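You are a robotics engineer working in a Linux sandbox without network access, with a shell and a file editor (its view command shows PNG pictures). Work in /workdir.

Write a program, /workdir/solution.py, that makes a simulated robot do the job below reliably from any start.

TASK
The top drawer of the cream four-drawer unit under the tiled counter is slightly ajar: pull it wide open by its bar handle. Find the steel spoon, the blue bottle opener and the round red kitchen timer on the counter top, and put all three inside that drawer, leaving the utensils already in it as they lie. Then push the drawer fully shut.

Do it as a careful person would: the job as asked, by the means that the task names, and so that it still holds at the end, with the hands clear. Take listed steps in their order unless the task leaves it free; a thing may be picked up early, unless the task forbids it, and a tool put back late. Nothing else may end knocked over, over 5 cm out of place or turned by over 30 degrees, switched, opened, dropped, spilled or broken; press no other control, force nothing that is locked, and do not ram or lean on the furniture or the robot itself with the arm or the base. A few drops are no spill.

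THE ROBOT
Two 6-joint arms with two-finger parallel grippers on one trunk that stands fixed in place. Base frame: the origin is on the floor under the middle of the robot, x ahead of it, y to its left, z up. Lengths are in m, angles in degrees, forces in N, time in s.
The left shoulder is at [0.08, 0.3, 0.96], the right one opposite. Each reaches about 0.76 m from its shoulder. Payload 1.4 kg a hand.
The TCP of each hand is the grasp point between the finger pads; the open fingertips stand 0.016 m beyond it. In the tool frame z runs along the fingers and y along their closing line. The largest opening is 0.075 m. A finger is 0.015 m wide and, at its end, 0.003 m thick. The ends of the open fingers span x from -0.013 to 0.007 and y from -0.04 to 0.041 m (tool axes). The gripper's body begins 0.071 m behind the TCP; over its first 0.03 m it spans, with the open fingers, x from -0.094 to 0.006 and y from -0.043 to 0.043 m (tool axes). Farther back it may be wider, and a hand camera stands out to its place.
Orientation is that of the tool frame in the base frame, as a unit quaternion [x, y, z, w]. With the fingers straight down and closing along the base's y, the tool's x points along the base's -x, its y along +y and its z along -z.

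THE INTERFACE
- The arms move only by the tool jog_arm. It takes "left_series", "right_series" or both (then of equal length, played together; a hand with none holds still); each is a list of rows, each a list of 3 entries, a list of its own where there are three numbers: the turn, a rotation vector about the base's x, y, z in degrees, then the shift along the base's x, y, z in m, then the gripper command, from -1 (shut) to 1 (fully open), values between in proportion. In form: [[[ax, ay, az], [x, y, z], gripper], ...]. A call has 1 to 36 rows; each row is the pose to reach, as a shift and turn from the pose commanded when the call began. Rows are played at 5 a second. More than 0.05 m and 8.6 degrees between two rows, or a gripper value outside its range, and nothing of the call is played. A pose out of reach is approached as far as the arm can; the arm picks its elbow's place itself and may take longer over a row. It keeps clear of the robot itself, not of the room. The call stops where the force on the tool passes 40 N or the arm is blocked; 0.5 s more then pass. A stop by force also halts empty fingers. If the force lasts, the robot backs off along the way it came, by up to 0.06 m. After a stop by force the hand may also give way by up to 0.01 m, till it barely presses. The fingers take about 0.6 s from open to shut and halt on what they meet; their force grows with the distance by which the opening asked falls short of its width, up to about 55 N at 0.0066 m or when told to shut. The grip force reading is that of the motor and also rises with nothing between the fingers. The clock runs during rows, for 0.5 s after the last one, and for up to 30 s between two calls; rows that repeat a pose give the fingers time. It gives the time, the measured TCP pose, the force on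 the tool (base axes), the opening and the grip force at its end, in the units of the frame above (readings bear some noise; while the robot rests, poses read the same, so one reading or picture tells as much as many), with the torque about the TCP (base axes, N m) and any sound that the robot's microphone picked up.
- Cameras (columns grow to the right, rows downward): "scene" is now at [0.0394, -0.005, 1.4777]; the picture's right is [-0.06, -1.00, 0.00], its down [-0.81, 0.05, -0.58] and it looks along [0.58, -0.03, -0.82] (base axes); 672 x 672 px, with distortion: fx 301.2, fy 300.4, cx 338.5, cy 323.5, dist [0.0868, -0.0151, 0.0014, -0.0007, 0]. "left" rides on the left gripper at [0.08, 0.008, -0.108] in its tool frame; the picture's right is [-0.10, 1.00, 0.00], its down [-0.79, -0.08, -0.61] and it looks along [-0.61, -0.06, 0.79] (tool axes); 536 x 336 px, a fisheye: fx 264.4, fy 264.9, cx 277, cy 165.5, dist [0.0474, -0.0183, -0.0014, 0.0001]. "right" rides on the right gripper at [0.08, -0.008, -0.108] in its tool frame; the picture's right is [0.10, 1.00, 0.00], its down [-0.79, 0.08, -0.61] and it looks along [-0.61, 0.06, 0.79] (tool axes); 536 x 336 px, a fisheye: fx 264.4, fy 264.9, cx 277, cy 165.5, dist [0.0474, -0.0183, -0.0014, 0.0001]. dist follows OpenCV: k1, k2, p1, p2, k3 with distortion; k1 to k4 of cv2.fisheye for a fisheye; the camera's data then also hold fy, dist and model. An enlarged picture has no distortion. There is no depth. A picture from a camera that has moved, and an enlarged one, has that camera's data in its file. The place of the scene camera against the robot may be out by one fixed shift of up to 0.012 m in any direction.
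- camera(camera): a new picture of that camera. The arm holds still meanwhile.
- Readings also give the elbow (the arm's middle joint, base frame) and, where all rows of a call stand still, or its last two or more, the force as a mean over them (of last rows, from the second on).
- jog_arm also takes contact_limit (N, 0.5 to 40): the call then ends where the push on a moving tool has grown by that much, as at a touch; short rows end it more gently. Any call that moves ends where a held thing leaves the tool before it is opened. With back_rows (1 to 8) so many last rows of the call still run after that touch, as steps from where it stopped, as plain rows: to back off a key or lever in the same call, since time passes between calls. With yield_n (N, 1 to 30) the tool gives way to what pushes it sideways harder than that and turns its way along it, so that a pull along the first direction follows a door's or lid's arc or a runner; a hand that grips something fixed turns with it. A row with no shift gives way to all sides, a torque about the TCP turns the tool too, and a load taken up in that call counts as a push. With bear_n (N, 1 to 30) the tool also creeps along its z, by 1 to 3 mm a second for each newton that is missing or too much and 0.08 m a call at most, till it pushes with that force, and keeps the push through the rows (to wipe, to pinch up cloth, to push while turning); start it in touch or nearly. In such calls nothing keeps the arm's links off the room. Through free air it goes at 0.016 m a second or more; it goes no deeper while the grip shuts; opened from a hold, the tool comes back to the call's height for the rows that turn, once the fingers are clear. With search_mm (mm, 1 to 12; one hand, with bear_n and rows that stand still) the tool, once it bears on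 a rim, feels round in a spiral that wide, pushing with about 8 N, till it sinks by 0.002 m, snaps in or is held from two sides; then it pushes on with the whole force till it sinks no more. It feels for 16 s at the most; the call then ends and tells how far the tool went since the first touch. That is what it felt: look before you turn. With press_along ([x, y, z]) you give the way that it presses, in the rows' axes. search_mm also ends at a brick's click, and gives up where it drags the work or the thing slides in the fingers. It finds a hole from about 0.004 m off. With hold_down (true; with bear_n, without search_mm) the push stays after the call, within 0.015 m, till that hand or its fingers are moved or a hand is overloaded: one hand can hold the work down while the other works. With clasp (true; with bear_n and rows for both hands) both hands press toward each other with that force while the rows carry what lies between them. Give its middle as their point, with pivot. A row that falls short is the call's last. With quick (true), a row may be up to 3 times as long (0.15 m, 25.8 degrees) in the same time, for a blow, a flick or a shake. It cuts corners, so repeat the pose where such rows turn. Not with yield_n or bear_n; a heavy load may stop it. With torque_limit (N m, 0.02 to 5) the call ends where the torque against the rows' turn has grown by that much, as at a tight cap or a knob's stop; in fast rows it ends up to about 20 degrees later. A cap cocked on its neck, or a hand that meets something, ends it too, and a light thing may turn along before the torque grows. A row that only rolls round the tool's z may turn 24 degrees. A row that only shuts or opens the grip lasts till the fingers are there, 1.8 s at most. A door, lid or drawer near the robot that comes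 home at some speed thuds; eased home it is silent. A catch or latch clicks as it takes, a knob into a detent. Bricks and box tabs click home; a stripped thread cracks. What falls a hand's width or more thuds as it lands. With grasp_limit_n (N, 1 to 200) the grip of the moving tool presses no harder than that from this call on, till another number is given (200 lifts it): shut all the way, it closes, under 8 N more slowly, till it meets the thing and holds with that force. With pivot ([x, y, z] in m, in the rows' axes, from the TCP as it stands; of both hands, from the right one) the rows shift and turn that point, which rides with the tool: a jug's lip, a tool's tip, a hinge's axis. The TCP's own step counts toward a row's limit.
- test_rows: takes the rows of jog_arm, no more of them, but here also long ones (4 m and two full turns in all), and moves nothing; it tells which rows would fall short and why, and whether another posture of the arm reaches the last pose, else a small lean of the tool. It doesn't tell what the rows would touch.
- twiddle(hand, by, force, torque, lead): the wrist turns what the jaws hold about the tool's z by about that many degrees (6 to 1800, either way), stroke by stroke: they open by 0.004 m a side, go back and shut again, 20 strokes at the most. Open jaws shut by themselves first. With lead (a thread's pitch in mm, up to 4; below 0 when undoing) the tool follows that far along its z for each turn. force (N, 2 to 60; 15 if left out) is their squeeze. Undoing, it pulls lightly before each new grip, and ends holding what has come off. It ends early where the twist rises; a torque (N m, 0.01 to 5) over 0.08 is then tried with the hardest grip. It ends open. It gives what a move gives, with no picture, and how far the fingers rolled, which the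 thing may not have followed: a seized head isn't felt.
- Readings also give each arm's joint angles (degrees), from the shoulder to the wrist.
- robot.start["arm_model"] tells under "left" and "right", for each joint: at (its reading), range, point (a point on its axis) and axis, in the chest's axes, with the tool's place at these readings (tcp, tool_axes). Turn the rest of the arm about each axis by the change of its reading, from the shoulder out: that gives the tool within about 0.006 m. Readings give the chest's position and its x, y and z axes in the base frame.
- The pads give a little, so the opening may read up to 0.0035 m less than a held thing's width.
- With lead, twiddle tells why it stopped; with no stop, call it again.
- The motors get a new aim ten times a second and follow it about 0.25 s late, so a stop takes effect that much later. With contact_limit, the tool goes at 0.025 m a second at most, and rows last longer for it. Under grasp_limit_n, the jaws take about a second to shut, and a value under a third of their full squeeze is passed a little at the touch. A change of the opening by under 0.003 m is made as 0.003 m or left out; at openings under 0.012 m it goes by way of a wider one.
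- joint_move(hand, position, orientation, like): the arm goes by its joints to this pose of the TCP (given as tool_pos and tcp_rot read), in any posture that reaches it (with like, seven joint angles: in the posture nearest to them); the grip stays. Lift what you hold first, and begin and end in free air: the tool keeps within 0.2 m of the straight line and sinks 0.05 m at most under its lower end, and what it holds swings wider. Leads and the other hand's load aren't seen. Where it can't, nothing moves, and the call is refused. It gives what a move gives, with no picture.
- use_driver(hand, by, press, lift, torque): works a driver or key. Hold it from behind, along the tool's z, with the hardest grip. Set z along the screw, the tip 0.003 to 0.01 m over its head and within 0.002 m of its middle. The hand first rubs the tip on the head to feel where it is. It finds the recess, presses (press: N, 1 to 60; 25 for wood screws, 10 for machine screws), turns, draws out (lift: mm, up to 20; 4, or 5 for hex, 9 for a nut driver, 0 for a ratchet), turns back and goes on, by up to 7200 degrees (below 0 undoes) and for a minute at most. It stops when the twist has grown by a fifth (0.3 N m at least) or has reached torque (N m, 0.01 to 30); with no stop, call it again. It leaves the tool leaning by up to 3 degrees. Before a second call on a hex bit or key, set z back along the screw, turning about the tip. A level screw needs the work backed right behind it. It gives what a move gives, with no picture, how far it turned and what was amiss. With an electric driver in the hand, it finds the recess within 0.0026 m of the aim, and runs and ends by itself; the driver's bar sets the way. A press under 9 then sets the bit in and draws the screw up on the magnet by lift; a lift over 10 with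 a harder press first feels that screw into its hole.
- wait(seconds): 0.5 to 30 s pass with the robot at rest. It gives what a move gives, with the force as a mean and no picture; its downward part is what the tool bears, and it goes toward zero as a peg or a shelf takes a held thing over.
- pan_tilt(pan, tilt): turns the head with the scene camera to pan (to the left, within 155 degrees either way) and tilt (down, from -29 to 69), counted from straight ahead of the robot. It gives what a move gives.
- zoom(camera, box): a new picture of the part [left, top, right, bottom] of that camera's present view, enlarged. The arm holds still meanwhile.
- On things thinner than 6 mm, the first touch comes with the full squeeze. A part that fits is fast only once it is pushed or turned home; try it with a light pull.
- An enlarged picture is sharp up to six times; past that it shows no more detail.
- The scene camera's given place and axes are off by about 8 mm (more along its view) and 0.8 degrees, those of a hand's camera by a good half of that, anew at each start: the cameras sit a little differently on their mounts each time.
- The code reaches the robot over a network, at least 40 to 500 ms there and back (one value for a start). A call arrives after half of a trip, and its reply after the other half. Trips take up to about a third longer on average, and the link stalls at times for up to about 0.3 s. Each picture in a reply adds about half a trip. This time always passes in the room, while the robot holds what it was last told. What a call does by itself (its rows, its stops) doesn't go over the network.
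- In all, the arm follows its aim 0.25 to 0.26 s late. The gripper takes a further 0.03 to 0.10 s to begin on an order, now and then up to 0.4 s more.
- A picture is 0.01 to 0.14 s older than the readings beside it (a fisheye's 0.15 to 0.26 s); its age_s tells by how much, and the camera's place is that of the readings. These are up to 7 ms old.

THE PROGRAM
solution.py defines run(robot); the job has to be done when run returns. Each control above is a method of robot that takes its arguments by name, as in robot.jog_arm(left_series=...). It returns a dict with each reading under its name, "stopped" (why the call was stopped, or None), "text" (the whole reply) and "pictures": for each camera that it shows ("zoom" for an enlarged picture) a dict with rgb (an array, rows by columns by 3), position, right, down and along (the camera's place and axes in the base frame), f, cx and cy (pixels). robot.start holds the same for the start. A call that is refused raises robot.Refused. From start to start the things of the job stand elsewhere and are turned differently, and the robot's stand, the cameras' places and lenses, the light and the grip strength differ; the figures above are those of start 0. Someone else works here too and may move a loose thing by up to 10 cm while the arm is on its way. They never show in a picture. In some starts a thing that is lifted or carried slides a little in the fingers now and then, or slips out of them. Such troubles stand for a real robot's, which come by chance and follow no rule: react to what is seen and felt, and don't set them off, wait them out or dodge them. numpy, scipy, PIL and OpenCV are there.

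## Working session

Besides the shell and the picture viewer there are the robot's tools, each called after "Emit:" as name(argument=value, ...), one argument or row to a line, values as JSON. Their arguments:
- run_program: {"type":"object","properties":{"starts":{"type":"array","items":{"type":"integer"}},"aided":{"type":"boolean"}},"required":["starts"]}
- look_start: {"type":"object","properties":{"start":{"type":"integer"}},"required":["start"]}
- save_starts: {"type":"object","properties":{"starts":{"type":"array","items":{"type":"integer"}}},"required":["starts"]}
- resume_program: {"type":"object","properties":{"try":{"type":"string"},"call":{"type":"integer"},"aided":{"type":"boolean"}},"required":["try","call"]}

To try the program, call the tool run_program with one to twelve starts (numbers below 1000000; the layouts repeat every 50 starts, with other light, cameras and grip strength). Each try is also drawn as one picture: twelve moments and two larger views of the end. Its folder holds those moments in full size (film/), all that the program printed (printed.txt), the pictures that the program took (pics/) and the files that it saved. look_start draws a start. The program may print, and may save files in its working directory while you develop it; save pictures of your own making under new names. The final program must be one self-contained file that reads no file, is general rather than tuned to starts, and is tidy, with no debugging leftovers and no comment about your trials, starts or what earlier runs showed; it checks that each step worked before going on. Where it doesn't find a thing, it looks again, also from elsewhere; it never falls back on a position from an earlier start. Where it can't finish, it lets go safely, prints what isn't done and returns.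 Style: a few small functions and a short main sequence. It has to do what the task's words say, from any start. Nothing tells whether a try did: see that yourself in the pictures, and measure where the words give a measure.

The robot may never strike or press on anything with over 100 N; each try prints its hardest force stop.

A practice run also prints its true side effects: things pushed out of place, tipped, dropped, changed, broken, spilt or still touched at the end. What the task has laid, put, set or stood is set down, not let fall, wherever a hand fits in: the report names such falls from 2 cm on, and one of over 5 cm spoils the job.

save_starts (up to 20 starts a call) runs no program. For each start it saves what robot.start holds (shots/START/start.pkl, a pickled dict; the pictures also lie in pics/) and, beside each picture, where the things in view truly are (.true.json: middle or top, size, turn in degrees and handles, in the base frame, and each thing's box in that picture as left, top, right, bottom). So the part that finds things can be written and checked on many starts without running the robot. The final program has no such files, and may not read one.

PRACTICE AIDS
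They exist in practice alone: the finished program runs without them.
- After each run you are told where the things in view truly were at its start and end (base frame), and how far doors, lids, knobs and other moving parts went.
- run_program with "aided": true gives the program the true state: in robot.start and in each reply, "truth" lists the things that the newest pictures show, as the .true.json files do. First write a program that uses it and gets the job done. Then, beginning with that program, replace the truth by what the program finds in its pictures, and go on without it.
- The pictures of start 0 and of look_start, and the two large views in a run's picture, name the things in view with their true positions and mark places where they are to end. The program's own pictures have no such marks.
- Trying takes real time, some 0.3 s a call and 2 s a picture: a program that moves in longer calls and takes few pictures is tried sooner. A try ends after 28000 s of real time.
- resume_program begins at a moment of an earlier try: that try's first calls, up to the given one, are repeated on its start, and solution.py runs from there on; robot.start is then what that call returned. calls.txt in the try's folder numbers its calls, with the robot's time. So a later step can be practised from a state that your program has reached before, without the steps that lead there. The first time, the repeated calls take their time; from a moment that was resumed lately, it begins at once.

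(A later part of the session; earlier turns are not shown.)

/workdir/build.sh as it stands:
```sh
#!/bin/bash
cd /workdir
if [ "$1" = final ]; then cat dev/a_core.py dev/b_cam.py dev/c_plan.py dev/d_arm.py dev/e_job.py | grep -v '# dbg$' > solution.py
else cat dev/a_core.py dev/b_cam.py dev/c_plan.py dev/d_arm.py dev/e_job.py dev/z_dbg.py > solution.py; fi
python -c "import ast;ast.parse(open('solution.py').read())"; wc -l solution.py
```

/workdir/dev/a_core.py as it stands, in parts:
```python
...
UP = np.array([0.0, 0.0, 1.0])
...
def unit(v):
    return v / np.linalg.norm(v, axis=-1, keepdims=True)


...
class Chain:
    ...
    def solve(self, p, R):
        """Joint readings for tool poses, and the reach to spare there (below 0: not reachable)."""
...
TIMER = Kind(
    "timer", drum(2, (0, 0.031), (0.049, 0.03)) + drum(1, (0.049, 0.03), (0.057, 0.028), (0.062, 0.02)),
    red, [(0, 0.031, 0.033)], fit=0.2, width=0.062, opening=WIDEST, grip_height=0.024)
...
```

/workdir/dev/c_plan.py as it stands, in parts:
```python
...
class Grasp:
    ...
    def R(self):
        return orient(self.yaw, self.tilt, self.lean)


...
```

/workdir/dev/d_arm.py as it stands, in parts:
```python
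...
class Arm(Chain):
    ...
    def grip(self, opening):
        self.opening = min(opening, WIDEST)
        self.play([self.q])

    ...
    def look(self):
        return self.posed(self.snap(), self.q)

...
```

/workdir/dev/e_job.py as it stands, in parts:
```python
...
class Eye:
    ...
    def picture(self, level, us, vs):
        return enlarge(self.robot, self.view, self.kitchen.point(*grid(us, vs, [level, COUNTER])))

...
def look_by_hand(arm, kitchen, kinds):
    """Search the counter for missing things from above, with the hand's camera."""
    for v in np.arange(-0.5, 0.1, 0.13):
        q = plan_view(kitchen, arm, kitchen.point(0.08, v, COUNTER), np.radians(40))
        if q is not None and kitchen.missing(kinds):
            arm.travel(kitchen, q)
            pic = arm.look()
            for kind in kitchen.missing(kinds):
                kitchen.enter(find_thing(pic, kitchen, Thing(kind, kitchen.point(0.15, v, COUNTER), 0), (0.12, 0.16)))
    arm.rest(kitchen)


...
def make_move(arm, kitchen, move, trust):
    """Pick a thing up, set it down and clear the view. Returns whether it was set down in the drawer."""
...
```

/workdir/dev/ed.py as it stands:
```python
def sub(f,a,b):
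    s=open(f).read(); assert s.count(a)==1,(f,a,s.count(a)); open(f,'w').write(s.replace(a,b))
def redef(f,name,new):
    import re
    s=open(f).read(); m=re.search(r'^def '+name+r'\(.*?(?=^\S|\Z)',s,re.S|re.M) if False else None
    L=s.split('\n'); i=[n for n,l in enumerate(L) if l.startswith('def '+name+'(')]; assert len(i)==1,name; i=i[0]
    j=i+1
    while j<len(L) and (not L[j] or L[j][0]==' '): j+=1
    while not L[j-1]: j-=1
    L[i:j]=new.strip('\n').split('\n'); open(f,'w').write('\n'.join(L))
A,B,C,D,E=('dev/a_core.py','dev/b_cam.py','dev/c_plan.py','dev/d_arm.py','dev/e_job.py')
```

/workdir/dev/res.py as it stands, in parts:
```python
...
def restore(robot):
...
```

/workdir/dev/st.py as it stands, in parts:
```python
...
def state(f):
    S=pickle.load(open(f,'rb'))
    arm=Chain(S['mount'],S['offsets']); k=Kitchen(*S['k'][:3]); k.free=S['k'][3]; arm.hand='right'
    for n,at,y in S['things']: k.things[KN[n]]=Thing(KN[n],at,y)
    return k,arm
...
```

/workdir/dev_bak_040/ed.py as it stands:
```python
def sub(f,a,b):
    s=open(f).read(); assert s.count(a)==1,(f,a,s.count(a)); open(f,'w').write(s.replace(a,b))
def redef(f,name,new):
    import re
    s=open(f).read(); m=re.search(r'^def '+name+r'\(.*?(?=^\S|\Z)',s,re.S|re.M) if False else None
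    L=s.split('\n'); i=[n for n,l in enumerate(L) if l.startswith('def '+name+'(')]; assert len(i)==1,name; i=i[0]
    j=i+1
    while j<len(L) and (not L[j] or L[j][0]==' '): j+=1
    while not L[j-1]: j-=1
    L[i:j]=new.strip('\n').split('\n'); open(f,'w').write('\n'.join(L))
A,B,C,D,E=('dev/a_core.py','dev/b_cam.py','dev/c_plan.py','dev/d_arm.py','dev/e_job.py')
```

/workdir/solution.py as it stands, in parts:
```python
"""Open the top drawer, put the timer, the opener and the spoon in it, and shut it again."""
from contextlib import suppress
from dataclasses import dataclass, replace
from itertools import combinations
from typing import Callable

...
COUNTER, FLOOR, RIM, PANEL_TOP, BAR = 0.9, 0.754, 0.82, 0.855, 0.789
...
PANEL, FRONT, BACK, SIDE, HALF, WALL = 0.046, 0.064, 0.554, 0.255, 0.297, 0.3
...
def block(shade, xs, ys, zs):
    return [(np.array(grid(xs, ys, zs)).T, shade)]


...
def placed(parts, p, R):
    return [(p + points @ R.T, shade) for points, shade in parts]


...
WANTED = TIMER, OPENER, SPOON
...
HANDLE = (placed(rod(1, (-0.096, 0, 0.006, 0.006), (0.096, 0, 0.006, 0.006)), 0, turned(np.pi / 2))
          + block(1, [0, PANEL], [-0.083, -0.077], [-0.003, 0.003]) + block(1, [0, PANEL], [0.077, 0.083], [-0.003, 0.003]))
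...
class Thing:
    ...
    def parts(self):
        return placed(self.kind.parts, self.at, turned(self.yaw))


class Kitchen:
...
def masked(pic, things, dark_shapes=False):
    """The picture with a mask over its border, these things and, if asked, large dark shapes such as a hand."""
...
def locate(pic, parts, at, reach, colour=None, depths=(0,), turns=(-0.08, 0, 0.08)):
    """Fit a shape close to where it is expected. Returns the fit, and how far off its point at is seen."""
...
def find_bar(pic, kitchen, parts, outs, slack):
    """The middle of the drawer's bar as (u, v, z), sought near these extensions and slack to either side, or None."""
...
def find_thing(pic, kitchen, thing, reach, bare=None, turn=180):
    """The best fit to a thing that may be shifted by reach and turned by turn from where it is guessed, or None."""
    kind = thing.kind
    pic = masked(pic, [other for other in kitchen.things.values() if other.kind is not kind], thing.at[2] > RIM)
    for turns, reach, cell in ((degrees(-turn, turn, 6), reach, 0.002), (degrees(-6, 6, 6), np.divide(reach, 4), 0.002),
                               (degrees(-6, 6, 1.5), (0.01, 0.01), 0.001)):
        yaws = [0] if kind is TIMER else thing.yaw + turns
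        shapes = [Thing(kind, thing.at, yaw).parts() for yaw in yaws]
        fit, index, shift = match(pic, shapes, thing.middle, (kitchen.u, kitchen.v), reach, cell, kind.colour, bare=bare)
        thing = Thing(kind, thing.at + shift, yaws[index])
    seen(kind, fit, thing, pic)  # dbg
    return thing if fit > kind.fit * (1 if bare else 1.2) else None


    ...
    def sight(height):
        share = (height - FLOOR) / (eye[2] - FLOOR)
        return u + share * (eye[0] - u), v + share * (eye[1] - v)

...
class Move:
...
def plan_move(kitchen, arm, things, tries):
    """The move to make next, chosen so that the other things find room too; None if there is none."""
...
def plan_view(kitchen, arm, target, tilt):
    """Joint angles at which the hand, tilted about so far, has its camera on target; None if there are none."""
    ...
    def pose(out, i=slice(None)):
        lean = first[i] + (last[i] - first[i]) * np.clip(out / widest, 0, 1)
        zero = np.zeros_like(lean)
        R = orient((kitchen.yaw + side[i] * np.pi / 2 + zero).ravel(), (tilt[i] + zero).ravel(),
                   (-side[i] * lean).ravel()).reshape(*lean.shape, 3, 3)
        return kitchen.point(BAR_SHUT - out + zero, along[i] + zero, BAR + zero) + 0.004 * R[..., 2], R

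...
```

Emit:
run_program(
  starts=[164,178,179,180,181,183,184,185,186],
)

```text
start 164: the program ran to its end; ended at 343 s after 184 calls; force stops 0; side effects: none; picture: runs/048_start164/film.png
truly, at the start (base frame, m): top drawer middle [0.86, -0.097, 0.772], slid to 0.05 (shut 0.0, open 0.475); bottle opener middle [0.65, -0.303, 0.912], turned -91.0 degrees; steel spoon middle [0.462, -0.416, 0.908], turned 133.0 degrees; kitchen timer middle [0.625, -0.144, 0.917], turned 101.0 degrees; dial middle [0.625, -0.144, 0.948], turned to 0.0 degrees (shut 0.0, open 355.0); hand towel middle [0.52, 0.588, 1.116], its own corners [[0.406, 0.678, 0.989], [0.609, 0.481, 0.992], [0.626, 0.504, 0.995], [0.43, 0.696, 0.999]], 7% lying open; left cupboard door middle [0.38, -0.367, 0.506], turned to 0.0 degrees (shut 0.0, open 108.0); blender lid middle [0.499, -0.64, 0.922], turned -135.0 degrees
truly, at the end (base frame, m): top drawer middle [0.896, -0.132, 0.772], slid to 0.0 (shut 0.0, open 0.475); hand towel middle [0.52, 0.588, 1.116], its own corners [[0.406, 0.678, 0.989], [0.609, 0.481, 0.992], [0.626, 0.504, 0.995], [0.43, 0.696, 0.999]], 7% lying open; blender lid middle [0.499, -0.64, 0.922], turned -135.0 degrees
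truly, parts that move: top drawer slides from 0 (shut) to 475 (open) mm: 50 at the start, 0 to 456.5 on the way, 0 at the end; dial turns from 0 (shut) to 355 (open) degrees: 0 at the start, 0 to 1.3 on the way, 1 at the end; left cupboard door turns from 0 (shut) to 108 (open) degrees: 0 at the start, 0 to 0 on the way, 0 at the end; second drawer slides from 0 (shut) to 475 (open) mm: 0 at the start, 0 to 0 on the way, 0 at the end; kitchen scale tare button slides from 0 (shut) to 2 (open) mm: -0 at the start, -0 to -0 on the way, -0 at the end; third drawer slides from 0 (shut) to 475 (open) mm: 0 at the start, 0 to 0 on the way, 0 at the end
Looking again, as the timer is no longer where it was seen.

start 178: the program ran to its end; ended at 275 s after 158 calls; force stops 0; side effects: none; picture: runs/048_start178/film.png
truly, at the start (base frame, m): top drawer middle [0.79, -0.167, 0.772], slid to 0.05 (shut 0.0, open 0.475); bottle opener middle [0.532, -0.213, 0.912], turned -138.0 degrees; steel spoon middle [0.416, -0.431, 0.908], turned 30.0 degrees; kitchen timer middle [0.643, -0.307, 0.917], turned 54.0 degrees; hand towel middle [0.45, 0.518, 1.116], its own corners [[0.335, 0.607, 0.989], [0.539, 0.411, 0.992], [0.556, 0.433, 0.995], [0.359, 0.625, 0.999]], 7% lying open; dial middle [0.643, -0.307, 0.948], turned to 0.0 degrees (shut 0.0, open 355.0); left cupboard door middle [0.31, -0.438, 0.506], turned to 0.0 degrees (shut 0.0, open 108.0); piece of avocado middle [0.662, -0.499, 0.917], turned 165.0 degrees; piece of avocado middle [0.691, -0.461, 0.915], turned -115.0 degrees
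truly, at the end (base frame, m): top drawer middle [0.825, -0.203, 0.772], slid to 0.0 (shut 0.0, open 0.475); hand towel middle [0.45, 0.518, 1.116], its own corners [[0.335, 0.607, 0.989], [0.539, 0.411, 0.992], [0.556, 0.433, 0.995], [0.359, 0.625, 0.999]], 7% lying open; blender lid middle [0.428, -0.711, 0.922], turned -135.0 degrees
truly, parts that move: top drawer slides from 0 (shut) to 475 (open) mm: 50 at the start, 0 to 435.3 on the way, 0 at the end; dial turns from 0 (shut) to 355 (open) degrees: 0 at the start, 0 to 0 on the way, 0 at the end; left cupboard door turns from 0 (shut) to 108 (open) degrees: 0 at the start, 0 to 0 on the way, 0 at the end; second drawer slides from 0 (shut) to 475 (open) mm: 0 at the start, 0 to 0 on the way, 0 at the end; kitchen scale tare button slides from 0 (shut) to 2 (open) mm: -0 at the start, -0 to -0 on the way, -0 at the end; third drawer slides from 0 (shut) to 475 (open) mm: 0 at the start, 0 to 0 on the way, 0 at the end

start 179: the program ran to its end; ended at 290 s after 168 calls; force stops 0; side effects: none; picture: runs/048_start179/film.png
truly, at the start (base frame, m): top drawer middle [0.825, -0.132, 0.772], slid to 0.05 (shut 0.0, open 0.475); bottle opener middle [0.682, -0.222, 0.912], turned 19.0 degrees; steel spoon middle [0.439, -0.442, 0.908], turned 66.0 degrees; kitchen timer middle [0.559, -0.165, 0.917], turned -27.0 degrees; dial middle [0.559, -0.165, 0.948], turned to 0.0 degrees (shut 0.0, open 355.0); hand towel middle [0.485, 0.553, 1.116], its own corners [[0.37, 0.642, 0.989], [0.574, 0.446, 0.992], [0.591, 0.468, 0.995], [0.394, 0.661, 0.999]], 7% lying open; left cupboard door middle [0.345, -0.403, 0.506], turned to 0.0 degrees (shut 0.0, open 108.0)
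truly, at the end (base frame, m): top drawer middle [0.86, -0.167, 0.772], slid to 0.0 (shut 0.0, open 0.475); hand towel middle [0.485, 0.553, 1.116], its own corners [[0.37, 0.642, 0.989], [0.574, 0.446, 0.992], [0.591, 0.468, 0.995], [0.394, 0.661, 0.999]], 7% lying open; blender lid middle [0.463, -0.675, 0.922], turned -135.0 degrees
truly, parts that move: top drawer slides from 0 (shut) to 475 (open) mm: 50 at the start, -0 to 459.8 on the way, 0 at the end; dial turns from 0 (shut) to 355 (open) degrees: 0 at the start, 0 to 0 on the way, 0 at the end; left cupboard door turns from 0 (shut) to 108 (open) degrees: 0 at the start, 0 to 0 on the way, 0 at the end; second drawer slides from 0 (shut) to 475 (open) mm: 0 at the start, 0 to 0 on the way, 0 at the end; kitchen scale tare button slides from 0 (shut) to 2 (open) mm: -0 at the start, -0 to -0 on the way, -0 at the end; third drawer slides from 0 (shut) to 475 (open) mm: 0 at the start, 0 to 0 on the way, 0 at the end

start 180: the program ran to its end; ended at 328 s after 170 calls; force stops 0; side effects: none; picture: runs/048_start180/film.png
truly, at the start (base frame, m): top drawer middle [0.896, -0.061, 0.772], slid to 0.05 (shut 0.0, open 0.475); bottle opener middle [0.677, -0.245, 0.912], turned -74.0 degrees; steel spoon middle [0.534, -0.336, 0.908], turned -147.0 degrees; kitchen timer middle [0.612, -0.12, 0.917], turned -9.0 degrees; dial middle [0.612, -0.12, 0.948], turned to 0.0 degrees (shut 0.0, open 355.0); left cupboard door middle [0.416, -0.332, 0.506], turned to 0.0 degrees (shut 0.0, open 108.0); hand towel middle [0.556, 0.624, 1.116], its own corners [[0.441, 0.713, 0.989], [0.645, 0.517, 0.992], [0.662, 0.539, 0.995], [0.465, 0.731, 0.999]], 7% lying open; blender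 lid middle [0.534, -0.605, 0.922], turned -135.0 degrees
truly, at the end (base frame, m): top drawer middle [0.931, -0.097, 0.772], slid to -0.0 (shut 0.0, open 0.475); blender lid middle [0.534, -0.605, 0.922], turned -135.0 degrees
truly, parts that move: top drawer slides from 0 (shut) to 475 (open) mm: 50 at the start, 0 to 454.1 on the way, -0 at the end; dial turns from 0 (shut) to 355 (open) degrees: 0 at the start, 0 to 0 on the way, 0 at the end; left cupboard door turns from 0 (shut) to 108 (open) degrees: 0 at the start, 0 to 0 on the way, 0 at the end; second drawer slides from 0 (shut) to 475 (open) mm: 0 at the start, 0 to 0 on the way, 0 at the end; kitchen scale tare button slides from 0 (shut) to 2 (open) mm: -0 at the start, -0 to -0 on the way, -0 at the end; third drawer slides from 0 (shut) to 475 (open) mm: 0 at the start, 0 to 0 on the way, 0 at the end

start 181: the program ran to its end; ended at 281 s after 172 calls; force stops 0; side effects: none; picture: runs/048_start181/film.png
truly, at the start (base frame, m): top drawer middle [0.86, -0.097, 0.772], slid to 0.05 (shut 0.0, open 0.475); bottle opener middle [0.569, -0.289, 0.912], turned 152.0 degrees; steel spoon middle [0.54, -0.379, 0.908], turned -48.0 degrees; kitchen timer middle [0.609, -0.118, 0.917], turned -149.0 degrees; dial middle [0.609, -0.118, 0.948], turned to 0.0 degrees (shut 0.0, open 355.0); hand towel middle [0.52, 0.588, 1.116], its own corners [[0.406, 0.678, 0.989], [0.609, 0.481, 0.992], [0.626, 0.504, 0.995], [0.43, 0.696, 0.999]], 7% lying open; left cupboard door middle [0.38, -0.367, 0.506], turned to 0.0 degrees (shut 0.0, open 108.0); blender lid middle [0.499, -0.64, 0.922], turned -135.0 degrees
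truly, at the end (base frame, m): top drawer middle [0.896, -0.132, 0.772], slid to 0.0 (shut 0.0, open 0.475); hand towel middle [0.52, 0.588, 1.116], its own corners [[0.406, 0.678, 0.989], [0.609, 0.481, 0.992], [0.626, 0.504, 0.995], [0.43, 0.696, 0.999]], 7% lying open; blender lid middle [0.499, -0.64, 0.922], turned -135.0 degrees
truly, parts that move: top drawer slides from 0 (shut) to 475 (open) mm: 50 at the start, 0 to 453.7 on the way, 0 at the end; dial turns from 0 (shut) to 355 (open) degrees: 0 at the start, 0 to 0 on the way, 0 at the end; left cupboard door turns from 0 (shut) to 108 (open) degrees: 0 at the start, 0 to 0 on the way, 0 at the end; second drawer slides from 0 (shut) to 475 (open) mm: 0 at the start, 0 to 0 on the way, 0 at the end; kitchen scale tare button slides from 0 (shut) to 2 (open) mm: -0 at the start, -0 to -0 on the way, -0 at the end; third drawer slides from 0 (shut) to 475 (open) mm: 0 at the start, 0 to 0 on the way, 0 at the end
Looking again, as the timer is no longer where it was seen.

start 183: the program ran to its end; ended at 358 s after 175 calls; force stops 0; side effects: none; picture: runs/048_start183/film.png
truly, at the start (base frame, m): top drawer middle [0.79, -0.167, 0.772], slid to 0.05 (shut 0.0, open 0.475); bottle opener middle [0.484, -0.284, 0.912], turned -83.0 degrees; steel spoon middle [0.535, -0.454, 0.908], turned -150.0 degrees; kitchen timer middle [0.67, -0.31, 0.917], turned 122.0 degrees; hand towel middle [0.45, 0.518, 1.116], its own corners [[0.335, 0.607, 0.989], [0.539, 0.411, 0.992], [0.556, 0.433, 0.995], [0.359, 0.625, 0.999]], 7% lying open; dial middle [0.67, -0.31, 0.948], turned to 0.0 degrees (shut 0.0, open 355.0); measuring cup middle [0.702, -0.306, 0.78], turned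 -45.0 degrees; left cupboard door middle [0.31, -0.438, 0.506], turned to 0.0 degrees (shut 0.0, open 108.0); piece of avocado middle [0.662, -0.499, 0.917], turned 165.0 degrees; piece of avocado middle [0.691, -0.461, 0.915], turned -115.0 degrees
truly, at the end (base frame, m): top drawer middle [0.825, -0.203, 0.772], slid to 0.0 (shut 0.0, open 0.475); hand towel middle [0.45, 0.518, 1.116], its own corners [[0.335, 0.607, 0.989], [0.539, 0.411, 0.992], [0.556, 0.433, 0.995], [0.359, 0.625, 0.999]], 7% lying open; blender lid middle [0.428, -0.711, 0.922], turned -135.0 degrees
truly, parts that move: top drawer slides from 0 (shut) to 475 (open) mm: 50 at the start, 0 to 435.3 on the way, 0 at the end; dial turns from 0 (shut) to 355 (open) degrees: 0 at the start, 0 to 0 on the way, 0 at the end; left cupboard door turns from 0 (shut) to 108 (open) degrees: 0 at the start, 0 to 0 on the way, 0 at the end; second drawer slides from 0 (shut) to 475 (open) mm: 0 at the start, 0 to 0 on the way, 0 at the end; kitchen scale tare button slides from 0 (shut) to 2 (open) mm: -0 at the start, -0 to -0 on the way, -0 at the end; third drawer slides from 0 (shut) to 475 (open) mm: 0 at the start, 0 to 0 on the way, 0 at the end

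start 184: the program ran to its end; ended at 325 s after 186 calls; force stops 0; side effects: timer tipped; timer was dropped, not set down; kitchen timer was let fall 14 cm into its place; picture: runs/048_start184/film.png
truly, at the start (base frame, m): top drawer middle [0.79, -0.167, 0.772], slid to 0.05 (shut 0.0, open 0.475); bottle opener middle [0.479, -0.33, 0.912], turned 87.0 degrees; steel spoon middle [0.559, -0.416, 0.908], turned -125.0 degrees; kitchen timer middle [0.608, -0.24, 0.917], turned -135.0 degrees; dial middle [0.608, -0.24, 0.948], turned to 0.0 degrees (shut 0.0, open 355.0); hand towel middle [0.45, 0.518, 1.116], its own corners [[0.335, 0.607, 0.989], [0.539, 0.411, 0.992], [0.556, 0.433, 0.995], [0.359, 0.625, 0.999]], 7% lying open; left cupboard door middle [0.31, -0.438, 0.506], turned to 0.0 degrees (shut 0.0, open 108.0); piece of avocado middle [0.662, -0.499, 0.917], turned 165.0 degrees; piece of avocado middle [0.691, -0.461, 0.915], turned -115.0 degrees
truly, at the end (base frame, m): top drawer middle [0.825, -0.203, 0.772], slid to 0.0 (shut 0.0, open 0.475); kitchen timer middle [0.796, -0.309, 0.785], turned -156.0 degrees; hand towel middle [0.45, 0.518, 1.116], its own corners [[0.335, 0.607, 0.989], [0.539, 0.411, 0.992], [0.556, 0.433, 0.995], [0.359, 0.625, 0.999]], 7% lying open; blender lid middle [0.428, -0.711, 0.922], turned -135.0 degrees
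truly, parts that move: top drawer slides from 0 (shut) to 475 (open) mm: 50 at the start, 0 to 435.3 on the way, 0 at the end; dial turns from 0 (shut) to 355 (open) degrees: 0 at the start, 0 to 0.3 on the way, 0.3 at the end; left cupboard door turns from 0 (shut) to 108 (open) degrees: 0 at the start, 0 to 0 on the way, 0 at the end; second drawer slides from 0 (shut) to 475 (open) mm: 0 at the start, 0 to 0 on the way, 0 at the end; kitchen scale tare button slides from 0 (shut) to 2 (open) mm: -0 at the start, -0 to -0 on the way, -0 at the end; third drawer slides from 0 (shut) to 475 (open) mm: 0 at the start, 0 to 0 on the way, 0 at the end
Looking again, as the timer is not in the fingers.
Not done: set the timer down in the drawer.

start 185: the program ran to its end; ended at 278 s after 163 calls; force stops 0; side effects: none; picture: runs/048_start185/film.png
truly, at the start (base frame, m): top drawer middle [0.79, -0.167, 0.772], slid to 0.05 (shut 0.0, open 0.475); bottle opener middle [0.529, -0.436, 0.912], turned -99.0 degrees; steel spoon middle [0.364, -0.497, 0.908], turned -19.0 degrees; kitchen timer middle [0.653, -0.322, 0.917], turned 140.0 degrees; hand towel middle [0.45, 0.518, 1.116], its own corners [[0.335, 0.607, 0.989], [0.539, 0.411, 0.992], [0.556, 0.433, 0.995], [0.359, 0.625, 0.999]], 7% lying open; dial middle [0.653, -0.322, 0.948], turned to 0.0 degrees (shut 0.0, open 355.0); left cupboard door middle [0.31, -0.438, 0.506], turned to 0.0 degrees (shut 0.0, open 108.0); piece of avocado middle [0.662, -0.499, 0.917], turned 165.0 degrees; piece of avocado middle [0.691, -0.461, 0.915], turned -115.0 degrees
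truly, at the end (base frame, m): top drawer middle [0.825, -0.203, 0.772], slid to 0.0 (shut 0.0, open 0.475); hand towel middle [0.45, 0.518, 1.116], its own corners [[0.335, 0.607, 0.989], [0.539, 0.411, 0.992], [0.556, 0.433, 0.995], [0.359, 0.625, 0.999]], 7% lying open; blender lid middle [0.428, -0.711, 0.922], turned -135.0 degrees
truly, parts that move: top drawer slides from 0 (shut) to 475 (open) mm: 50 at the start, 0 to 431.5 on the way, 0 at the end; dial turns from 0 (shut) to 355 (open) degrees: 0 at the start, 0 to 0 on the way, 0 at the end; left cupboard door turns from 0 (shut) to 108 (open) degrees: 0 at the start, 0 to 0 on the way, 0 at the end; second drawer slides from 0 (shut) to 475 (open) mm: 0 at the start, 0 to 0 on the way, 0 at the end; kitchen scale tare button slides from 0 (shut) to 2 (open) mm: -0 at the start, -0 to -0 on the way, -0 at the end; third drawer slides from 0 (shut) to 475 (open) mm: 0 at the start, 0 to 0 on the way, 0 at the end

start 186: the program ran to its end; ended at 284 s after 162 calls; force stops 0; side effects: none; picture: runs/048_start186/film.png
truly, at the start (base frame, m): top drawer middle [0.79, -0.309, 0.772], slid to 0.05 (shut 0.0, open 0.475); bottle opener middle [0.656, -0.47, 0.912], turned 35.0 degrees; steel spoon middle [0.341, -0.564, 0.908], turned 176.0 degrees; kitchen timer middle [0.543, -0.354, 0.917], turned 42.0 degrees; dial middle [0.543, -0.354, 0.948], turned to 0.0 degrees (shut 0.0, open 355.0); hand towel middle [0.45, 0.376, 1.116], its own corners [[0.335, 0.465, 0.989], [0.539, 0.269, 0.992], [0.556, 0.292, 0.995], [0.359, 0.484, 0.999]], 7% lying open; piece of avocado middle [0.691, -0.602, 0.915], turned -115.0 degrees; piece of avocado middle [0.662,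 -0.64, 0.917], turned 165.0 degrees; slice of banana middle [0.804, -0.474, 0.915], turned 18.0 degrees
truly, at the end (base frame, m): top drawer middle [0.825, -0.344, 0.772], slid to 0.0 (shut 0.0, open 0.475); hand towel middle [0.45, 0.376, 1.116], its own corners [[0.335, 0.465, 0.989], [0.539, 0.269, 0.992], [0.556, 0.292, 0.995], [0.359, 0.484, 0.999]], 7% lying open
truly, parts that move: top drawer slides from 0 (shut) to 475 (open) mm: 50 at the start, -0 to 427.3 on the way, 0 at the end; dial turns from 0 (shut) to 355 (open) degrees: 0 at the start, 0 to 0 on the way, 0 at the end; second drawer slides from 0 (shut) to 475 (open) mm: 0 at the start, 0 to 0 on the way, 0 at the end; kitchen scale tare button slides from 0 (shut) to 2 (open) mm: -0 at the start, -0 to -0 on the way, -0 at the end; third drawer slides from 0 (shut) to 475 (open) mm: 0 at the start, 0 to 0 on the way, 0 at the end; left cupboard door turns from 0 (shut) to 108 (open) degrees: 0 at the start, 0 to 0 on the way, 0 at the end
```

```bash
cd /workdir; grep -H -E "width" runs/048_*/notes.txt | sed 's/.*start//'| tr '\n' ' '; echo; grep -v seen runs/048_start184/notes.txt | tail -32 | cut -c1-170; echo; for d in runs/03[7-9]_* runs/04*; do grep -H "is not in the fingers" $d/printed.txt; done | sed 's/runs.//; s/.printed.txt:Looking again, as//'; ls -d runs/03[7-9]_* runs/04* | wc -l
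```

```text
164/notes.txt:136 width 0.0611 178/notes.txt:117 width 0.0612 179/notes.txt:130 width 0.061 180/notes.txt:130 width 0.061 181/notes.txt:127 width 0.0607 183/notes.txt:132 width 0.0605 184/notes.txt:129 width 0.0605 185/notes.txt:122 width 0.0611 186/notes.txt:121 width 0.0609 
93 touch -0.017 [1,1,3]
94 touch -0.000 [4,-1,6]
97 touch -0.000 [1,0,6]
98 grip bottl 0.018 [2,1,4] -0.004
100 lift bottl [-2,3,31] [0.0, 0.4, -0.0]
100 route right bottl 0.016
104 touch -0.017 [0,0,2]
105 touch -0.008 [-1,0,3]
106 touch -0.001 [-1,-3,6]
106 put bottl 0.018 [5,8,0] ([363,114,754] y194)
107 touch -0.000 [0,1,6]
112 check bottl [132,-107] [-1,11] -2
114 packing timer t32 l0 c28 ([445,-119,754] y44)
120 hand right 0.233 [-2,-1,-2]
120 hover timer 0.574 [2,2,0]
126 hand right 0.246 [-2,-1,-3]
126 hover timer 0.571 [0,0,0]
126 fetch2 0.548
129 width 0.0605
129 grip timer 0.060 [-2,-2,1] 0.001
131 lift timer [-3,-6,31] [-0.4, 0.5, 0.0]
131 route right timer 0.020
132 STOP jog_arm stopped in row 11 (right hand): the held thing left the tool; the commanded pose is now th
169 hand left 0.239 [4,3,-11]
172 bar grip 0.224 [7,-4,3] 0.011 [4,-2,3]
174 slid 0.050 0.050 0.011 [-14,8,3]
178 bar 0.649 [-36,3,789]
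182 STOP jog_arm stopped in row 15 (left hand): the force on the tool changed by as much as was asked; the 
182 push left True -0.017 1.070
183 STOP jog_arm stopped in row 3 (left hand): the force on the tool changed by as much as was asked; the c
183 push left True -0.017 0.010
186 bar 0.573 [16,3,789]

037_start104 the bottle opener is not in the fingers.
037_start105 the spoon is not in the fingers.
037_start81 the timer is not in the fingers.
038_start112 the spoon is not in the fingers.
038_start112 the spoon is not in the fingers.
038_start115 the bottle opener is not in the fingers.
039_start124 the spoon is not in the fingers.
040_start132 the spoon is not in the fingers.
040_start133 the bottle opener is not in the fingers.
040_start152 the spoon is not in the fingers.
040_start152 the spoon is not in the fingers.
045_start150 the bottle opener is not in the fingers.
045_start202 the timer is not in the fingers.
046_start157 the bottle opener is not in the fingers.
047_start177 the bottle opener is not in the fingers.
048_start184 the timer is not in the fingers.
87
```

View /workdir/runs/048_start184/film.png

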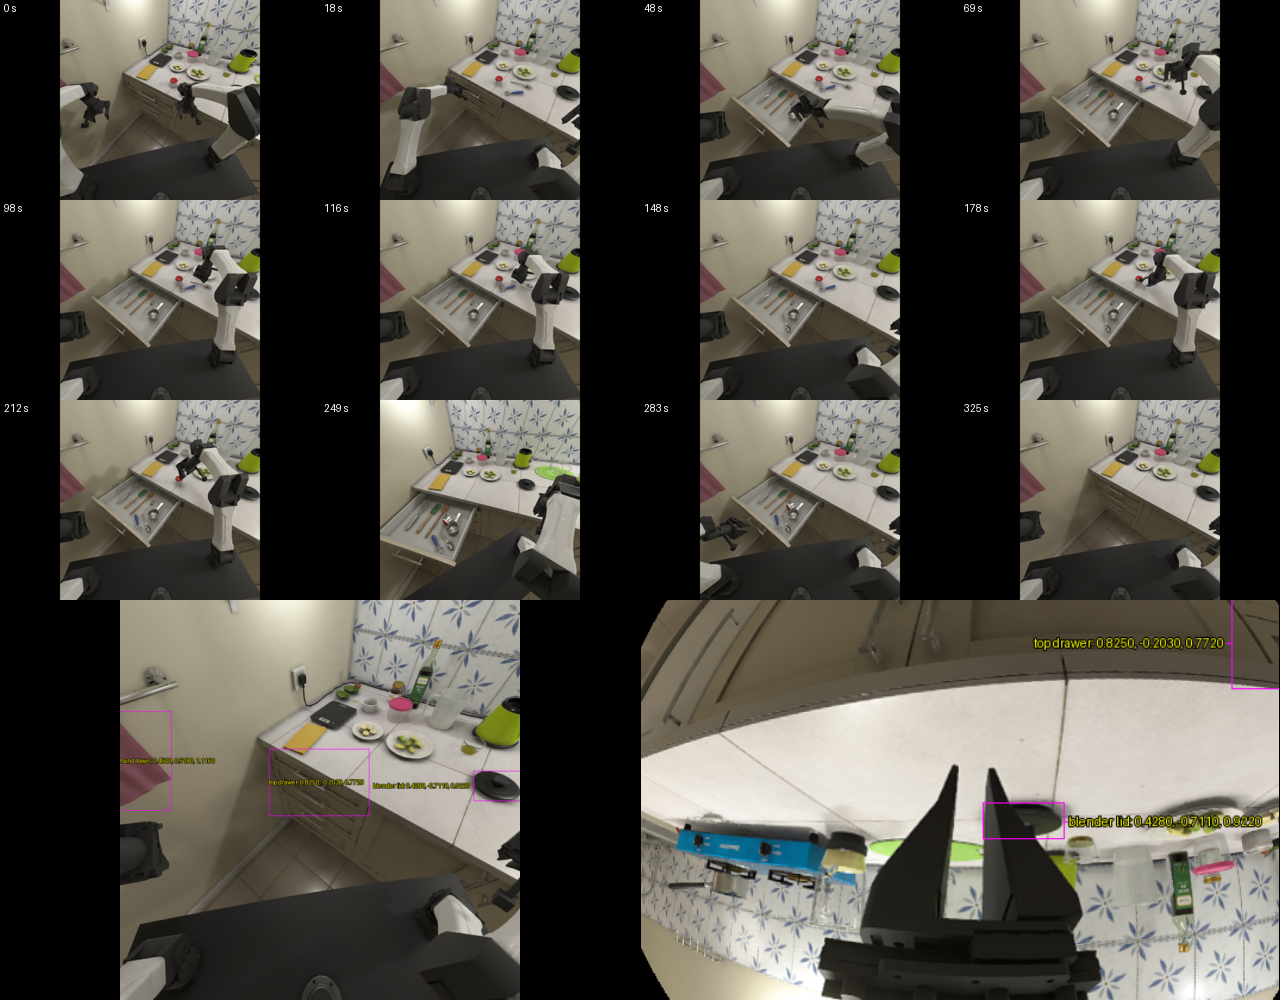

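```bash
cd /workdir; cp -r dev dev_bak_048; ./build.sh final; grep -nE "note\(|seen\(|dbg|pickle|open\(" solution.py; awk 'length>120{print FILENAME": "FNR": "length}' solution.py; python -m pyflakes solution.py 2>&1 | head; python - <<'EOF'
import ast,re
src=open('/workdir/solution.py').read(); t=ast.parse(src)
names=[n.name for n in ast.walk(t) if isinstance(n,(ast.FunctionDef,ast.ClassDef))]
for n in t.body:
    if isinstance(n,ast.Assign):
        for x in ast.walk(n.targets[0]):
            if isinstance(x,ast.Name): names.append(x.id)
    if isinstance(n,(ast.Import,ast.ImportFrom)): names+=[a.asname or a.name for a in n.names]
print('unused',[n for n in names if len(re.findall(r'\b'+n+r'\b',src))<2])
for f in ast.walk(t):
    if isinstance(f,ast.FunctionDef):
        st={x.id for x in ast.walk(f) if isinstance(x,ast.Name) and isinstance(x.ctx,ast.Store)}|{a.arg for a in f.args.args}
        ld={x.id for x in ast.walk(f) if isinstance(x,ast.Name) and isinstance(x.ctx,ast.Load)}
        if st-ld-{'_','self'}: print(f.name,st-ld-{'_','self'})
print(sorted(((f.end_lineno-f.lineno+1,f.name) for f in ast.walk(t) if isinstance(f,ast.FunctionDef)),reverse=True)[:10])
print([m.start() and src[:m.start()].count('\n') for m in re.finditer(r'\n\n\n\n',src)])
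EOF
cat dev/st.py
```

```text
1335 solution.py
solution.py: 225: 121
solution.py: 230: 124
solution.py: 487: 121
solution.py: 502: 121
solution.py: 717: 121
solution.py: 956: 122
solution.py: 1155: 124
python3.13: No module named pyflakes
unused ['run']
blue {'g'}
dark {'b', 'r'}
pale {'g'}
[(36, 'match'), (30, 'plan_goals'), (29, 'plan_route'), (24, 'put'), (24, 'distance'), (20, 'run'), (20, 'plan_slide'), (20, 'map_floor'), (18, 'solve'), (18, 'find_counter')]
[761]
import json,sys,pickle
for f in ('a_core','c_plan'): exec(open(f'dev/{f}.py').read())
def note(*a): pass
KN={x.name:x for x in (*WANTED,CUP)}
def state(f):
    S=pickle.load(open(f,'rb'))
    arm=Chain(S['mount'],S['offsets']); k=Kitchen(*S['k'][:3]); k.free=S['k'][3]; arm.hand='right'
    for n,at,y in S['things']: k.things[KN[n]]=Thing(KN[n],at,y)
    return k,arm
def route(k,arm,m):
    thing,grasp=m.thing,m.grasp
    held = thing.balls() - [*(thing.at + grasp.offset), 0]
    balls = np.r_[hand_balls(thing.kind.width), np.c_[held[:, :3] @ grasp.R, held[:, 3]]]
    p0=thing.at+grasp.offset+0.02*UP-0.015*grasp.R[:,2]
    q0=arm.solve(p0,grasp.R)[0]; q1=arm.solve(m.p+0.07*UP,m.R)[0]
    way=np.array([q0,*plan_route(k,arm,q0,q1,balls,thing.kind)])
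    fine=np.concatenate([np.linspace(a,b,200) for a,b in zip(way,way[1:])]); p,R,_=arm.forward(fine)
    turns = Rotation.from_matrix(R[1:] @ np.swapaxes(R[:-1], 1, 2)).magnitude()
    rows = np.cumsum(np.maximum(np.linalg.norm(np.diff(p, axis=0), axis=1) / 0.025, turns / 0.12))
    picks = np.searchsorted(rows, np.linspace(0, rows[-1], int(rows[-1]) + 2)[1:]) + 1
    q=fine[np.minimum(picks,len(fine)-1)]
    return k.local(arm.forward(q)[0]),k.clearance(arm,q,balls,ignore=thing.kind)
```

```bash
cd /workdir; for n in 225 230 487 502 717 956 1155; do sed -n "${n}p" solution.py; done; cat > dev/t38.py <<'EOF'
exec(open('dev/st.py').read())
import glob
f=sorted(glob.glob('runs/048_start183/state*.pkl'))[0]
k,arm=state(f); print(k.things.keys().__len__())
tries=dict.fromkeys(WANTED,0)
th=[k.things[x] for x in WANTED if x in k.things]
print('normal',plan_move(k,arm,th,tries).thing.kind.name)
free=k.free.copy(); k.free=free*0
m=plan_move(k,arm,th,tries); print('drawer full',m and (m.thing.kind.name,m.goal.at))
k.free=free
far=[Thing(t.kind,t.at+[0.6,0,0],t.yaw) for t in th]
print('far',plan_move(k,arm,far,tries)); print('none',plan_move(k,arm,[],tries))
print('view',plan_view(k,arm,np.array([2.,0,0.9]),0.5))
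EOF
python dev/t38.py
```

```text
    None, [(0, 0.038, 0.04), (0.055, 0.048, 0.011), (0.075, 0.048, 0.011), (0.095, 0.048, 0.011), (0.113, 0.048, 0.011)],
          + block(1, [0, PANEL], [-0.083, -0.077], [-0.003, 0.003]) + block(1, [0, PANEL], [0.077, 0.083], [-0.003, 0.003]))
        fit, index, shift = match(pic, shapes, thing.middle, (kitchen.u, kitchen.v), reach, cell, kind.colour, bare=bare)
    visible = ((np.minimum(sight(PANEL_TOP)[0], u) > kitchen.bar_u + FRONT + 0.012) & (sight(COUNTER - 0.04)[0] < -0.012)
    """The arm that best pushes the drawer's front to this extension with its fingertips, and its first and last pose."""
        bar = find_bar(self.picture(COUNTER, [-0.14, 0.06], [-0.2, 0.2]), self.kitchen, HANDLE, [self.kitchen.out], 0.016)
        fit, change = locate(pic, placed(thing.parts(), shift, np.eye(3)), thing.middle + shift, reach, kind.colour, depths)
4
normal spoon
drawer full ('timer', array([ 0.54153364, -0.40770279,  0.9       ]))
far None
none None
view None
```

```bash
cd /workdir; python - <<'EOF'
exec(open('dev/ed.py').read())
sub(A,'''"""Open the top drawer, put the timer, the opener and the spoon in it, and shut it again."""''',
'''"""Open the top drawer, put the timer, the opener and the spoon in it, and shut it again.

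The furniture and the things are found by fitting drawings of their shapes to the pictures. The left arm works the
drawer. The right arm moves the things, and its own camera corrects each grip. Lengths are in m, angles in radians.
"""''')
sub(A,'''    None, [(0, 0.038, 0.04), (0.055, 0.048, 0.011), (0.075, 0.048, 0.011), (0.095, 0.048, 0.011), (0.113, 0.048, 0.011)],
    fit=0.3)''','''    None, [(0, 0.038, 0.04), *((along, 0.048, 0.011) for along in (0.055, 0.075, 0.095, 0.113))], fit=0.3)''')
sub(A,'''          + block(1, [0, PANEL], [-0.083, -0.077], [-0.003, 0.003]) + block(1, [0, PANEL], [0.077, 0.083], [-0.003, 0.003]))''',
'''          + block(1, [0, PANEL], [-0.083, -0.077], [-0.003, 0.003])
          + block(1, [0, PANEL], [0.077, 0.083], [-0.003, 0.003]))''')
sub(B,'''    kind = thing.kind
    pic = masked(''','''    kind, axes = thing.kind, (kitchen.u, kitchen.v)
    pic = masked(''')
sub(B,'thing.middle, (kitchen.u, kitchen.v), reach, cell, kind.colour','thing.middle, axes, reach, cell, kind.colour')
sub(B,'''    visible = ((np.minimum(sight(PANEL_TOP)[0], u) > kitchen.bar_u + FRONT + 0.012) & (sight(COUNTER - 0.04)[0] < -0.012)
''','''    visible = ((np.minimum(sight(PANEL_TOP)[0], u) > kitchen.bar_u + FRONT + 0.012)
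               & (sight(COUNTER - 0.04)[0] < -0.012)
''')
sub(C,'''"""The arm that best pushes the drawer's front to this extension with its fingertips, and its first and last pose."""''',
'''"""The arm whose fingertips best push the drawer's front to this extension, and its first and last pose."""''')
sub(E,'''        bar = find_bar(self.picture(COUNTER, [-0.14, 0.06], [-0.2, 0.2]), self.kitchen, HANDLE, [self.kitchen.out], 0.016)
''','''        pic = self.picture(COUNTER, [-0.14, 0.06], [-0.2, 0.2])
        bar = find_bar(pic, self.kitchen, HANDLE, [self.kitchen.out], 0.016)
''')
sub(E,'''        pic = arm.look()
        fit, change = locate(pic, placed(thing.parts(), shift, np.eye(3)), thing.middle + shift, reach, kind.colour, depths)
''','''        pic, parts = arm.look(), placed(thing.parts(), shift, np.eye(3))
        fit, change = locate(pic, parts, thing.middle + shift, reach, kind.colour, depths)
''')
s=open(C).read().rstrip('\n')+'\n'; open(C,'w').write(s)
EOF
head -3 dev/d_arm.py | cat -A | cut -c1-30;  head -3 dev/e_job.py | cat -A | cut -c1-30; ./build.sh final; awk 'length>120{print FNR": "length}' solution.py; grep -n -B3 -- "# -----" solution.py | cut -c1-90; sed -n '/^def aim/,/^def carry/p' solution.py
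```

```text
$
$
# ----------------------------
$
$
# ----------------------------
1340 solution.py
38-    """A step did not work."""
39-
40-
41:# ---------------------------------------------------------------- geometry
--
126-    return -(R[..., 2, :] @ corners).min(-1)
127-
128-
129:# ---------------------------------------------------------------- shapes
--
236-          + block(2, [PANEL], [-0.258, 0.258], [-0.032, 0.031]) + HANDLE)
237-
238-
239:# ---------------------------------------------------------------- the room
--
325-        return (self.distance(points, **options) - radii).min(-1)
326-
327-
328:# ---------------------------------------------------------------- pictures
--
515-    labels, _ = ndimage.label(ndimage.binary_opening(ndimage.binary_erosion(busy), np.
516-    return kitchen.CELL * ndimage.distance_transform_edt((labels == 0) | (np.bincount(
517-
518:# ---------------------------------------------------------------- planning
--
767-    return [*best, goal]
768-
769-
770:# ---------------------------------------------------------------- moving
--
916-        self.mount, self.offsets = self.nominal.mount + x[6:], x[:6]
917-
918-
919:# ---------------------------------------------------------------- looking
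--
1059-        arm.learn(*map(np.array, zip(*sightings)))
1060-
1061-
1062:# ---------------------------------------------------------------- the drawer
--
1142-    raise Trouble("the drawer did not go fully shut")
1143-
1144-
1145:# ---------------------------------------------------------------- the things
def aim(arm, kitchen, thing, p, R, trust):
    """Come up to the grip at tool pose p, R, looking at the thing. Returns the place for it as the hand sees it."""
    kind, way, shift = thing.kind, R[:, 2], np.zeros(3)
    depths, scale_weight = (np.arange(-0.018, 0.02, 0.006), 4) if kind is TIMER else ([0], 0)
    arm.travel(kitchen, arm.solve(p - hover_gaps(kind)[0] * way, R)[0])
    for gap, reach in zip(hover_gaps(kind), (0.04, 0.015)):
        arm.settle(p + shift - gap * way, R)
        pic, parts = arm.look(), placed(thing.parts(), shift, np.eye(3))
        fit, change = locate(pic, parts, thing.middle + shift, reach, kind.colour, depths)
        ray = unit(thing.middle + shift + change - pic["position"])
        change -= ray * ((shift + change) * LEVEL_WEIGHTS @ ray) / (ray * LEVEL_WEIGHTS @ ray + scale_weight)
        shift += change
        if fit < 0.6 * kind.fit * trust or np.linalg.norm(shift) > 0.028 / trust:
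            raise Trouble(f"the {kind.name} is no longer where it was seen")
    return p + shift


def true_grasp(arm, move):
    """The grasp as the hand's camera shows it: the timer may sit elsewhere in the fingers than planned."""
    thing, grasp = move.thing, move.grasp
    pic, turn = arm.look(), arm.R @ grasp.R.T
    origin = arm.p - turn @ (thing.at + grasp.offset)
    parts = placed(thing.parts(), origin, turn)
    fit, shift = locate(pic, parts, origin + turn @ thing.middle, 0.025, red, np.arange(-0.025, 0.036, 0.005))
    slid = shift * (1 - 0.007 / max(np.linalg.norm(shift), 0.007))  # less what the camera may be out by
    return replace(grasp, offset=grasp.offset - (fit > 0.1) * slid @ turn)


def grip_timer(arm, move, p):
    """Grip the timer. Fingers that have only its dial would wind it, so they take a new grip where they can."""
    R = move.grasp.R
    while arm.solve(p, R)[1] < -0.002:
        p = p - 0.002 * unit((p - arm.mount) * [1, 1, 0])
    arm.check(arm.line(p, R, step=0.006, contact_limit=20))
    arm.settle(p, R)
    arm.grip(0)
    for _ in range(2):
        if arm.width > DIAL or move.grasp.far:
            return
        off = true_grasp(arm, move).offset - move.grasp.offset
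        arm.grip(WIDEST)
        arm.line(arm.p - off - 0.004 * UP, R, step=0.004, contact_limit=10)
        arm.grip(0)


def grip_handle(arm, p, R, width):
    """Set the fingertips down on either side of a handle, and grip it."""
    scoop = 0.012 * R[2, 1] * R[:, 1] * [1, 1, 0]  # a leaning hand lands short and slides its lower finger up to it
    arm.check(arm.line(p - scoop + 0.012 * UP, R, step=0.01))
    arm.touch_down(p[2] - 0.02)
    arm.line(np.r_[(p + scoop)[:2], arm.p[2]], step=0.004)
    arm.grip(width + 0.01)
    arm.touch_down(p[2] - 0.03)
    arm.grip(0)


def pick(arm, kitchen, move, trust):
    """Grip a thing and lift it a little."""
    kind, R = move.thing.kind, move.grasp.R
    arm.opening = kind.opening
    p = aim(arm, kitchen, move.thing, move.thing.at + move.grasp.offset, R, trust)
    if kind is TIMER:
        grip_timer(arm, move, p)
    else:
        grip_handle(arm, p, R, kind.width)
    check_hold(arm, kind)
    lifted = arm.p + 0.02 * UP - 0.015 * R[:, 2]
    if not arm.line(lifted, R, step=0.012):
        arm.settle(lifted, R, within=0.01)
    check_hold(arm, kind)


def carry(arm, kitchen, move):
```

```bash
cd /workdir; python - <<'EOF'
exec(open('dev/ed.py').read())
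sub(E,'''    R = move.grasp.R
    while arm.solve(p, R)[1] < -0.002:
        p = p - 0.002 * unit((p - arm.mount) * [1, 1, 0])
''','''    R, nearer = move.grasp.R, p - np.arange(0, 0.05, 0.002)[:, None] * unit((p - arm.mount) * [1, 1, 0])
    p = nearer[np.argmax(arm.solve(nearer, R)[1] > -0.002)]  # as far as the arm reaches
''')
s=open(C).read(); open(C,'w').write('\n'+s)
EOF
cat dev/res.py; cat dev/exp16.py; ls runs/048_start{178,179,180,183,185}/state*
```

```text
# usage: res.py RUN N expfile  -> appends a restore() and the experiment to solution.py
import sys,base64,zlib,subprocess
subprocess.run(['./build.sh'])
b=base64.b64encode(zlib.compress(open(f'runs/{sys.argv[1]}/state{sys.argv[2]}.pkl','rb').read())).decode()
open('solution.py','a').write(f'''
def restore(robot):
    import base64,zlib
    s=pickle.loads(zlib.decompress(base64.b64decode("{b}")))
    eye, left, right = Eye(robot), Arm(robot, "left"), Arm(robot, "right")
    k=eye.kitchen=Kitchen(*s['k'][:3]); k.free=s['k'][3]
    for name,at,yaw in s['things']: k.enter(Thing([x for x in (*WANTED,CUP) if x.name==name][0],at,yaw))
    right.mount,right.offsets=s['mount'],s['offsets']; right.lens_fit,right.lens_error=s['lens']
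    next(eye.gazes())
    return eye,k,left,right
'''+open(sys.argv[3]).read())
def _run(robot):
    eye,kitchen,left,right=restore(robot)
    tries=dict.fromkeys(WANTED,1)
    move=plan_move(kitchen,right,[kitchen.things[OPENER]],tries)
    print(move.grasp.offset@heading(move.thing.yaw))
    pick(right,kitchen,move,0.75); carry(right,kitchen,move); right.look()
    right.line(right.p+0.07*UP-0.03*kitchen.u); right.look(); robot.wait(seconds=2)
    put(right,kitchen,move); let_go(right,kitchen)
    eye.look_in_drawer([CUP,OPENER,SPOON,TIMER]); print(kitchen.local(kitchen.things[OPENER].at))
runs/048_start178/state106.pkl
runs/048_start178/state44.pkl
runs/048_start178/state76.pkl
runs/048_start179/state118.pkl
runs/048_start179/state48.pkl
runs/048_start179/state81.pkl
runs/048_start180/state116.pkl
runs/048_start180/state43.pkl
runs/048_start180/state80.pkl
runs/048_start183/state119.pkl
runs/048_start183/state50.pkl
runs/048_start183/state85.pkl
runs/048_start185/state112.pkl
runs/048_start185/state44.pkl
runs/048_start185/state77.pkl
```

```bash
cd /workdir; cat > dev/exp17.py <<'EOF'
_aim=aim
def aim(arm,kitchen,thing,p,R,trust):
    q=_aim(arm,kitchen,thing,p,R,trust)
    return q+0.024*unit(R[:,2]*[1,1,0])+0.004*UP
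def _run(robot):
    eye,kitchen,left,right=restore(robot)
    tries=dict.fromkeys(WANTED,0)
    move=plan_move(kitchen,right,[kitchen.things[TIMER]],tries)
    print(make_move(right,kitchen,move,1))
EOF
python dev/res.py 048_start180 116 dev/exp17.py
```

```text
1405 solution.py
```

Emit:
resume_program(
  try="048_start180",
  call=116,
)

```text
start 180: the program ran to its end; ended at 300 s after 48 calls; force stops 0; side effects: none; picture: runs/049_start180/film.png
truly, at the start (base frame, m): top drawer middle [0.896, -0.061, 0.772], slid to 0.05 (shut 0.0, open 0.475); bottle opener middle [0.677, -0.245, 0.912], turned -74.0 degrees; steel spoon middle [0.534, -0.336, 0.908], turned -147.0 degrees; kitchen timer middle [0.612, -0.12, 0.917], turned -9.0 degrees; dial middle [0.612, -0.12, 0.948], turned to 0.0 degrees (shut 0.0, open 355.0); left cupboard door middle [0.416, -0.332, 0.506], turned to 0.0 degrees (shut 0.0, open 108.0); hand towel middle [0.556, 0.624, 1.116], its own corners [[0.441, 0.713, 0.989], [0.645, 0.517, 0.992], [0.662, 0.539, 0.995], [0.465, 0.731, 0.999]], 7% lying open; blender lid middle [0.534, -0.605, 0.922], turned -135.0 degrees
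truly, at the end (base frame, m): top drawer middle [0.61, 0.224, 0.772], slid to 0.4541 (shut 0.0, open 0.475); bottle opener middle [0.401, 0.211, 0.765], turned 47.0 degrees; top drawer inside top [0.657, 0.178, 0.754], turned -135.0 degrees; steel spoon middle [0.453, 0.181, 0.762], turned -136.0 degrees; kitchen timer middle [0.541, -0.003, 0.771], turned 0.0 degrees; measuring cup middle [0.522, 0.086, 0.78], turned -45.0 degrees; blender lid middle [0.534, -0.605, 0.922], turned -135.0 degrees
truly, parts that move: top drawer slides from 0 (shut) to 475 (open) mm: 50 at the start, 50 to 454.1 on the way, 454.1 at the end; dial turns from 0 (shut) to 355 (open) degrees: 0 at the start, 0 to 0 on the way, 0 at the end; left cupboard door turns from 0 (shut) to 108 (open) degrees: 0 at the start, 0 to 0 on the way, 0 at the end; second drawer slides from 0 (shut) to 475 (open) mm: 0 at the start, 0 to 0 on the way, 0 at the end; third drawer slides from 0 (shut) to 475 (open) mm: 0 at the start, 0 to 0 on the way, 0 at the end
True
```

```bash
cd /workdir; grep -v seen runs/049_start180/notes.txt | cut -c1-150
```

```text
2 packing timer t36 l0 c28 ([524,13,754] y45)
7 hand right 0.268 [-9,0,7]
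7 hover timer 0.553 [0,-1,3]
13 hand right 0.268 [-8,0,7]
13 hover timer 0.492 [1,-1,-1]
13 fetch2 0.592
16 width 0.0582
18 hover timer 0.439 [13,-1,-2]
20 STOP jog_arm stopped in row 2 (right hand): the force on the tool changed by as much as was asked; the 
21 width 0.0582
23 hover timer 0.448 [11,-1,-4]
25 STOP jog_arm stopped in row 2 (right hand): the force on the tool changed by as much as was asked; the 
26 grip timer 0.058 [11,2,4] -0.010
28 lift timer [-13,-10,31] [0.2, -0.6, 0.1]
28 route right timer 0.024
33 hover timer 0.431 [8,-1,-13]
33 route right timer 0.019
41 touch -0.018 [3,1,-1]
42 touch -0.008 [-3,-3,2]
43 touch -0.001 [0,0,2]
43 put timer 0.058 [6,4,-3] ([530,8,754] y55)
44 touch -0.000 [-2,-1,4]
47 route right None 0.013
```

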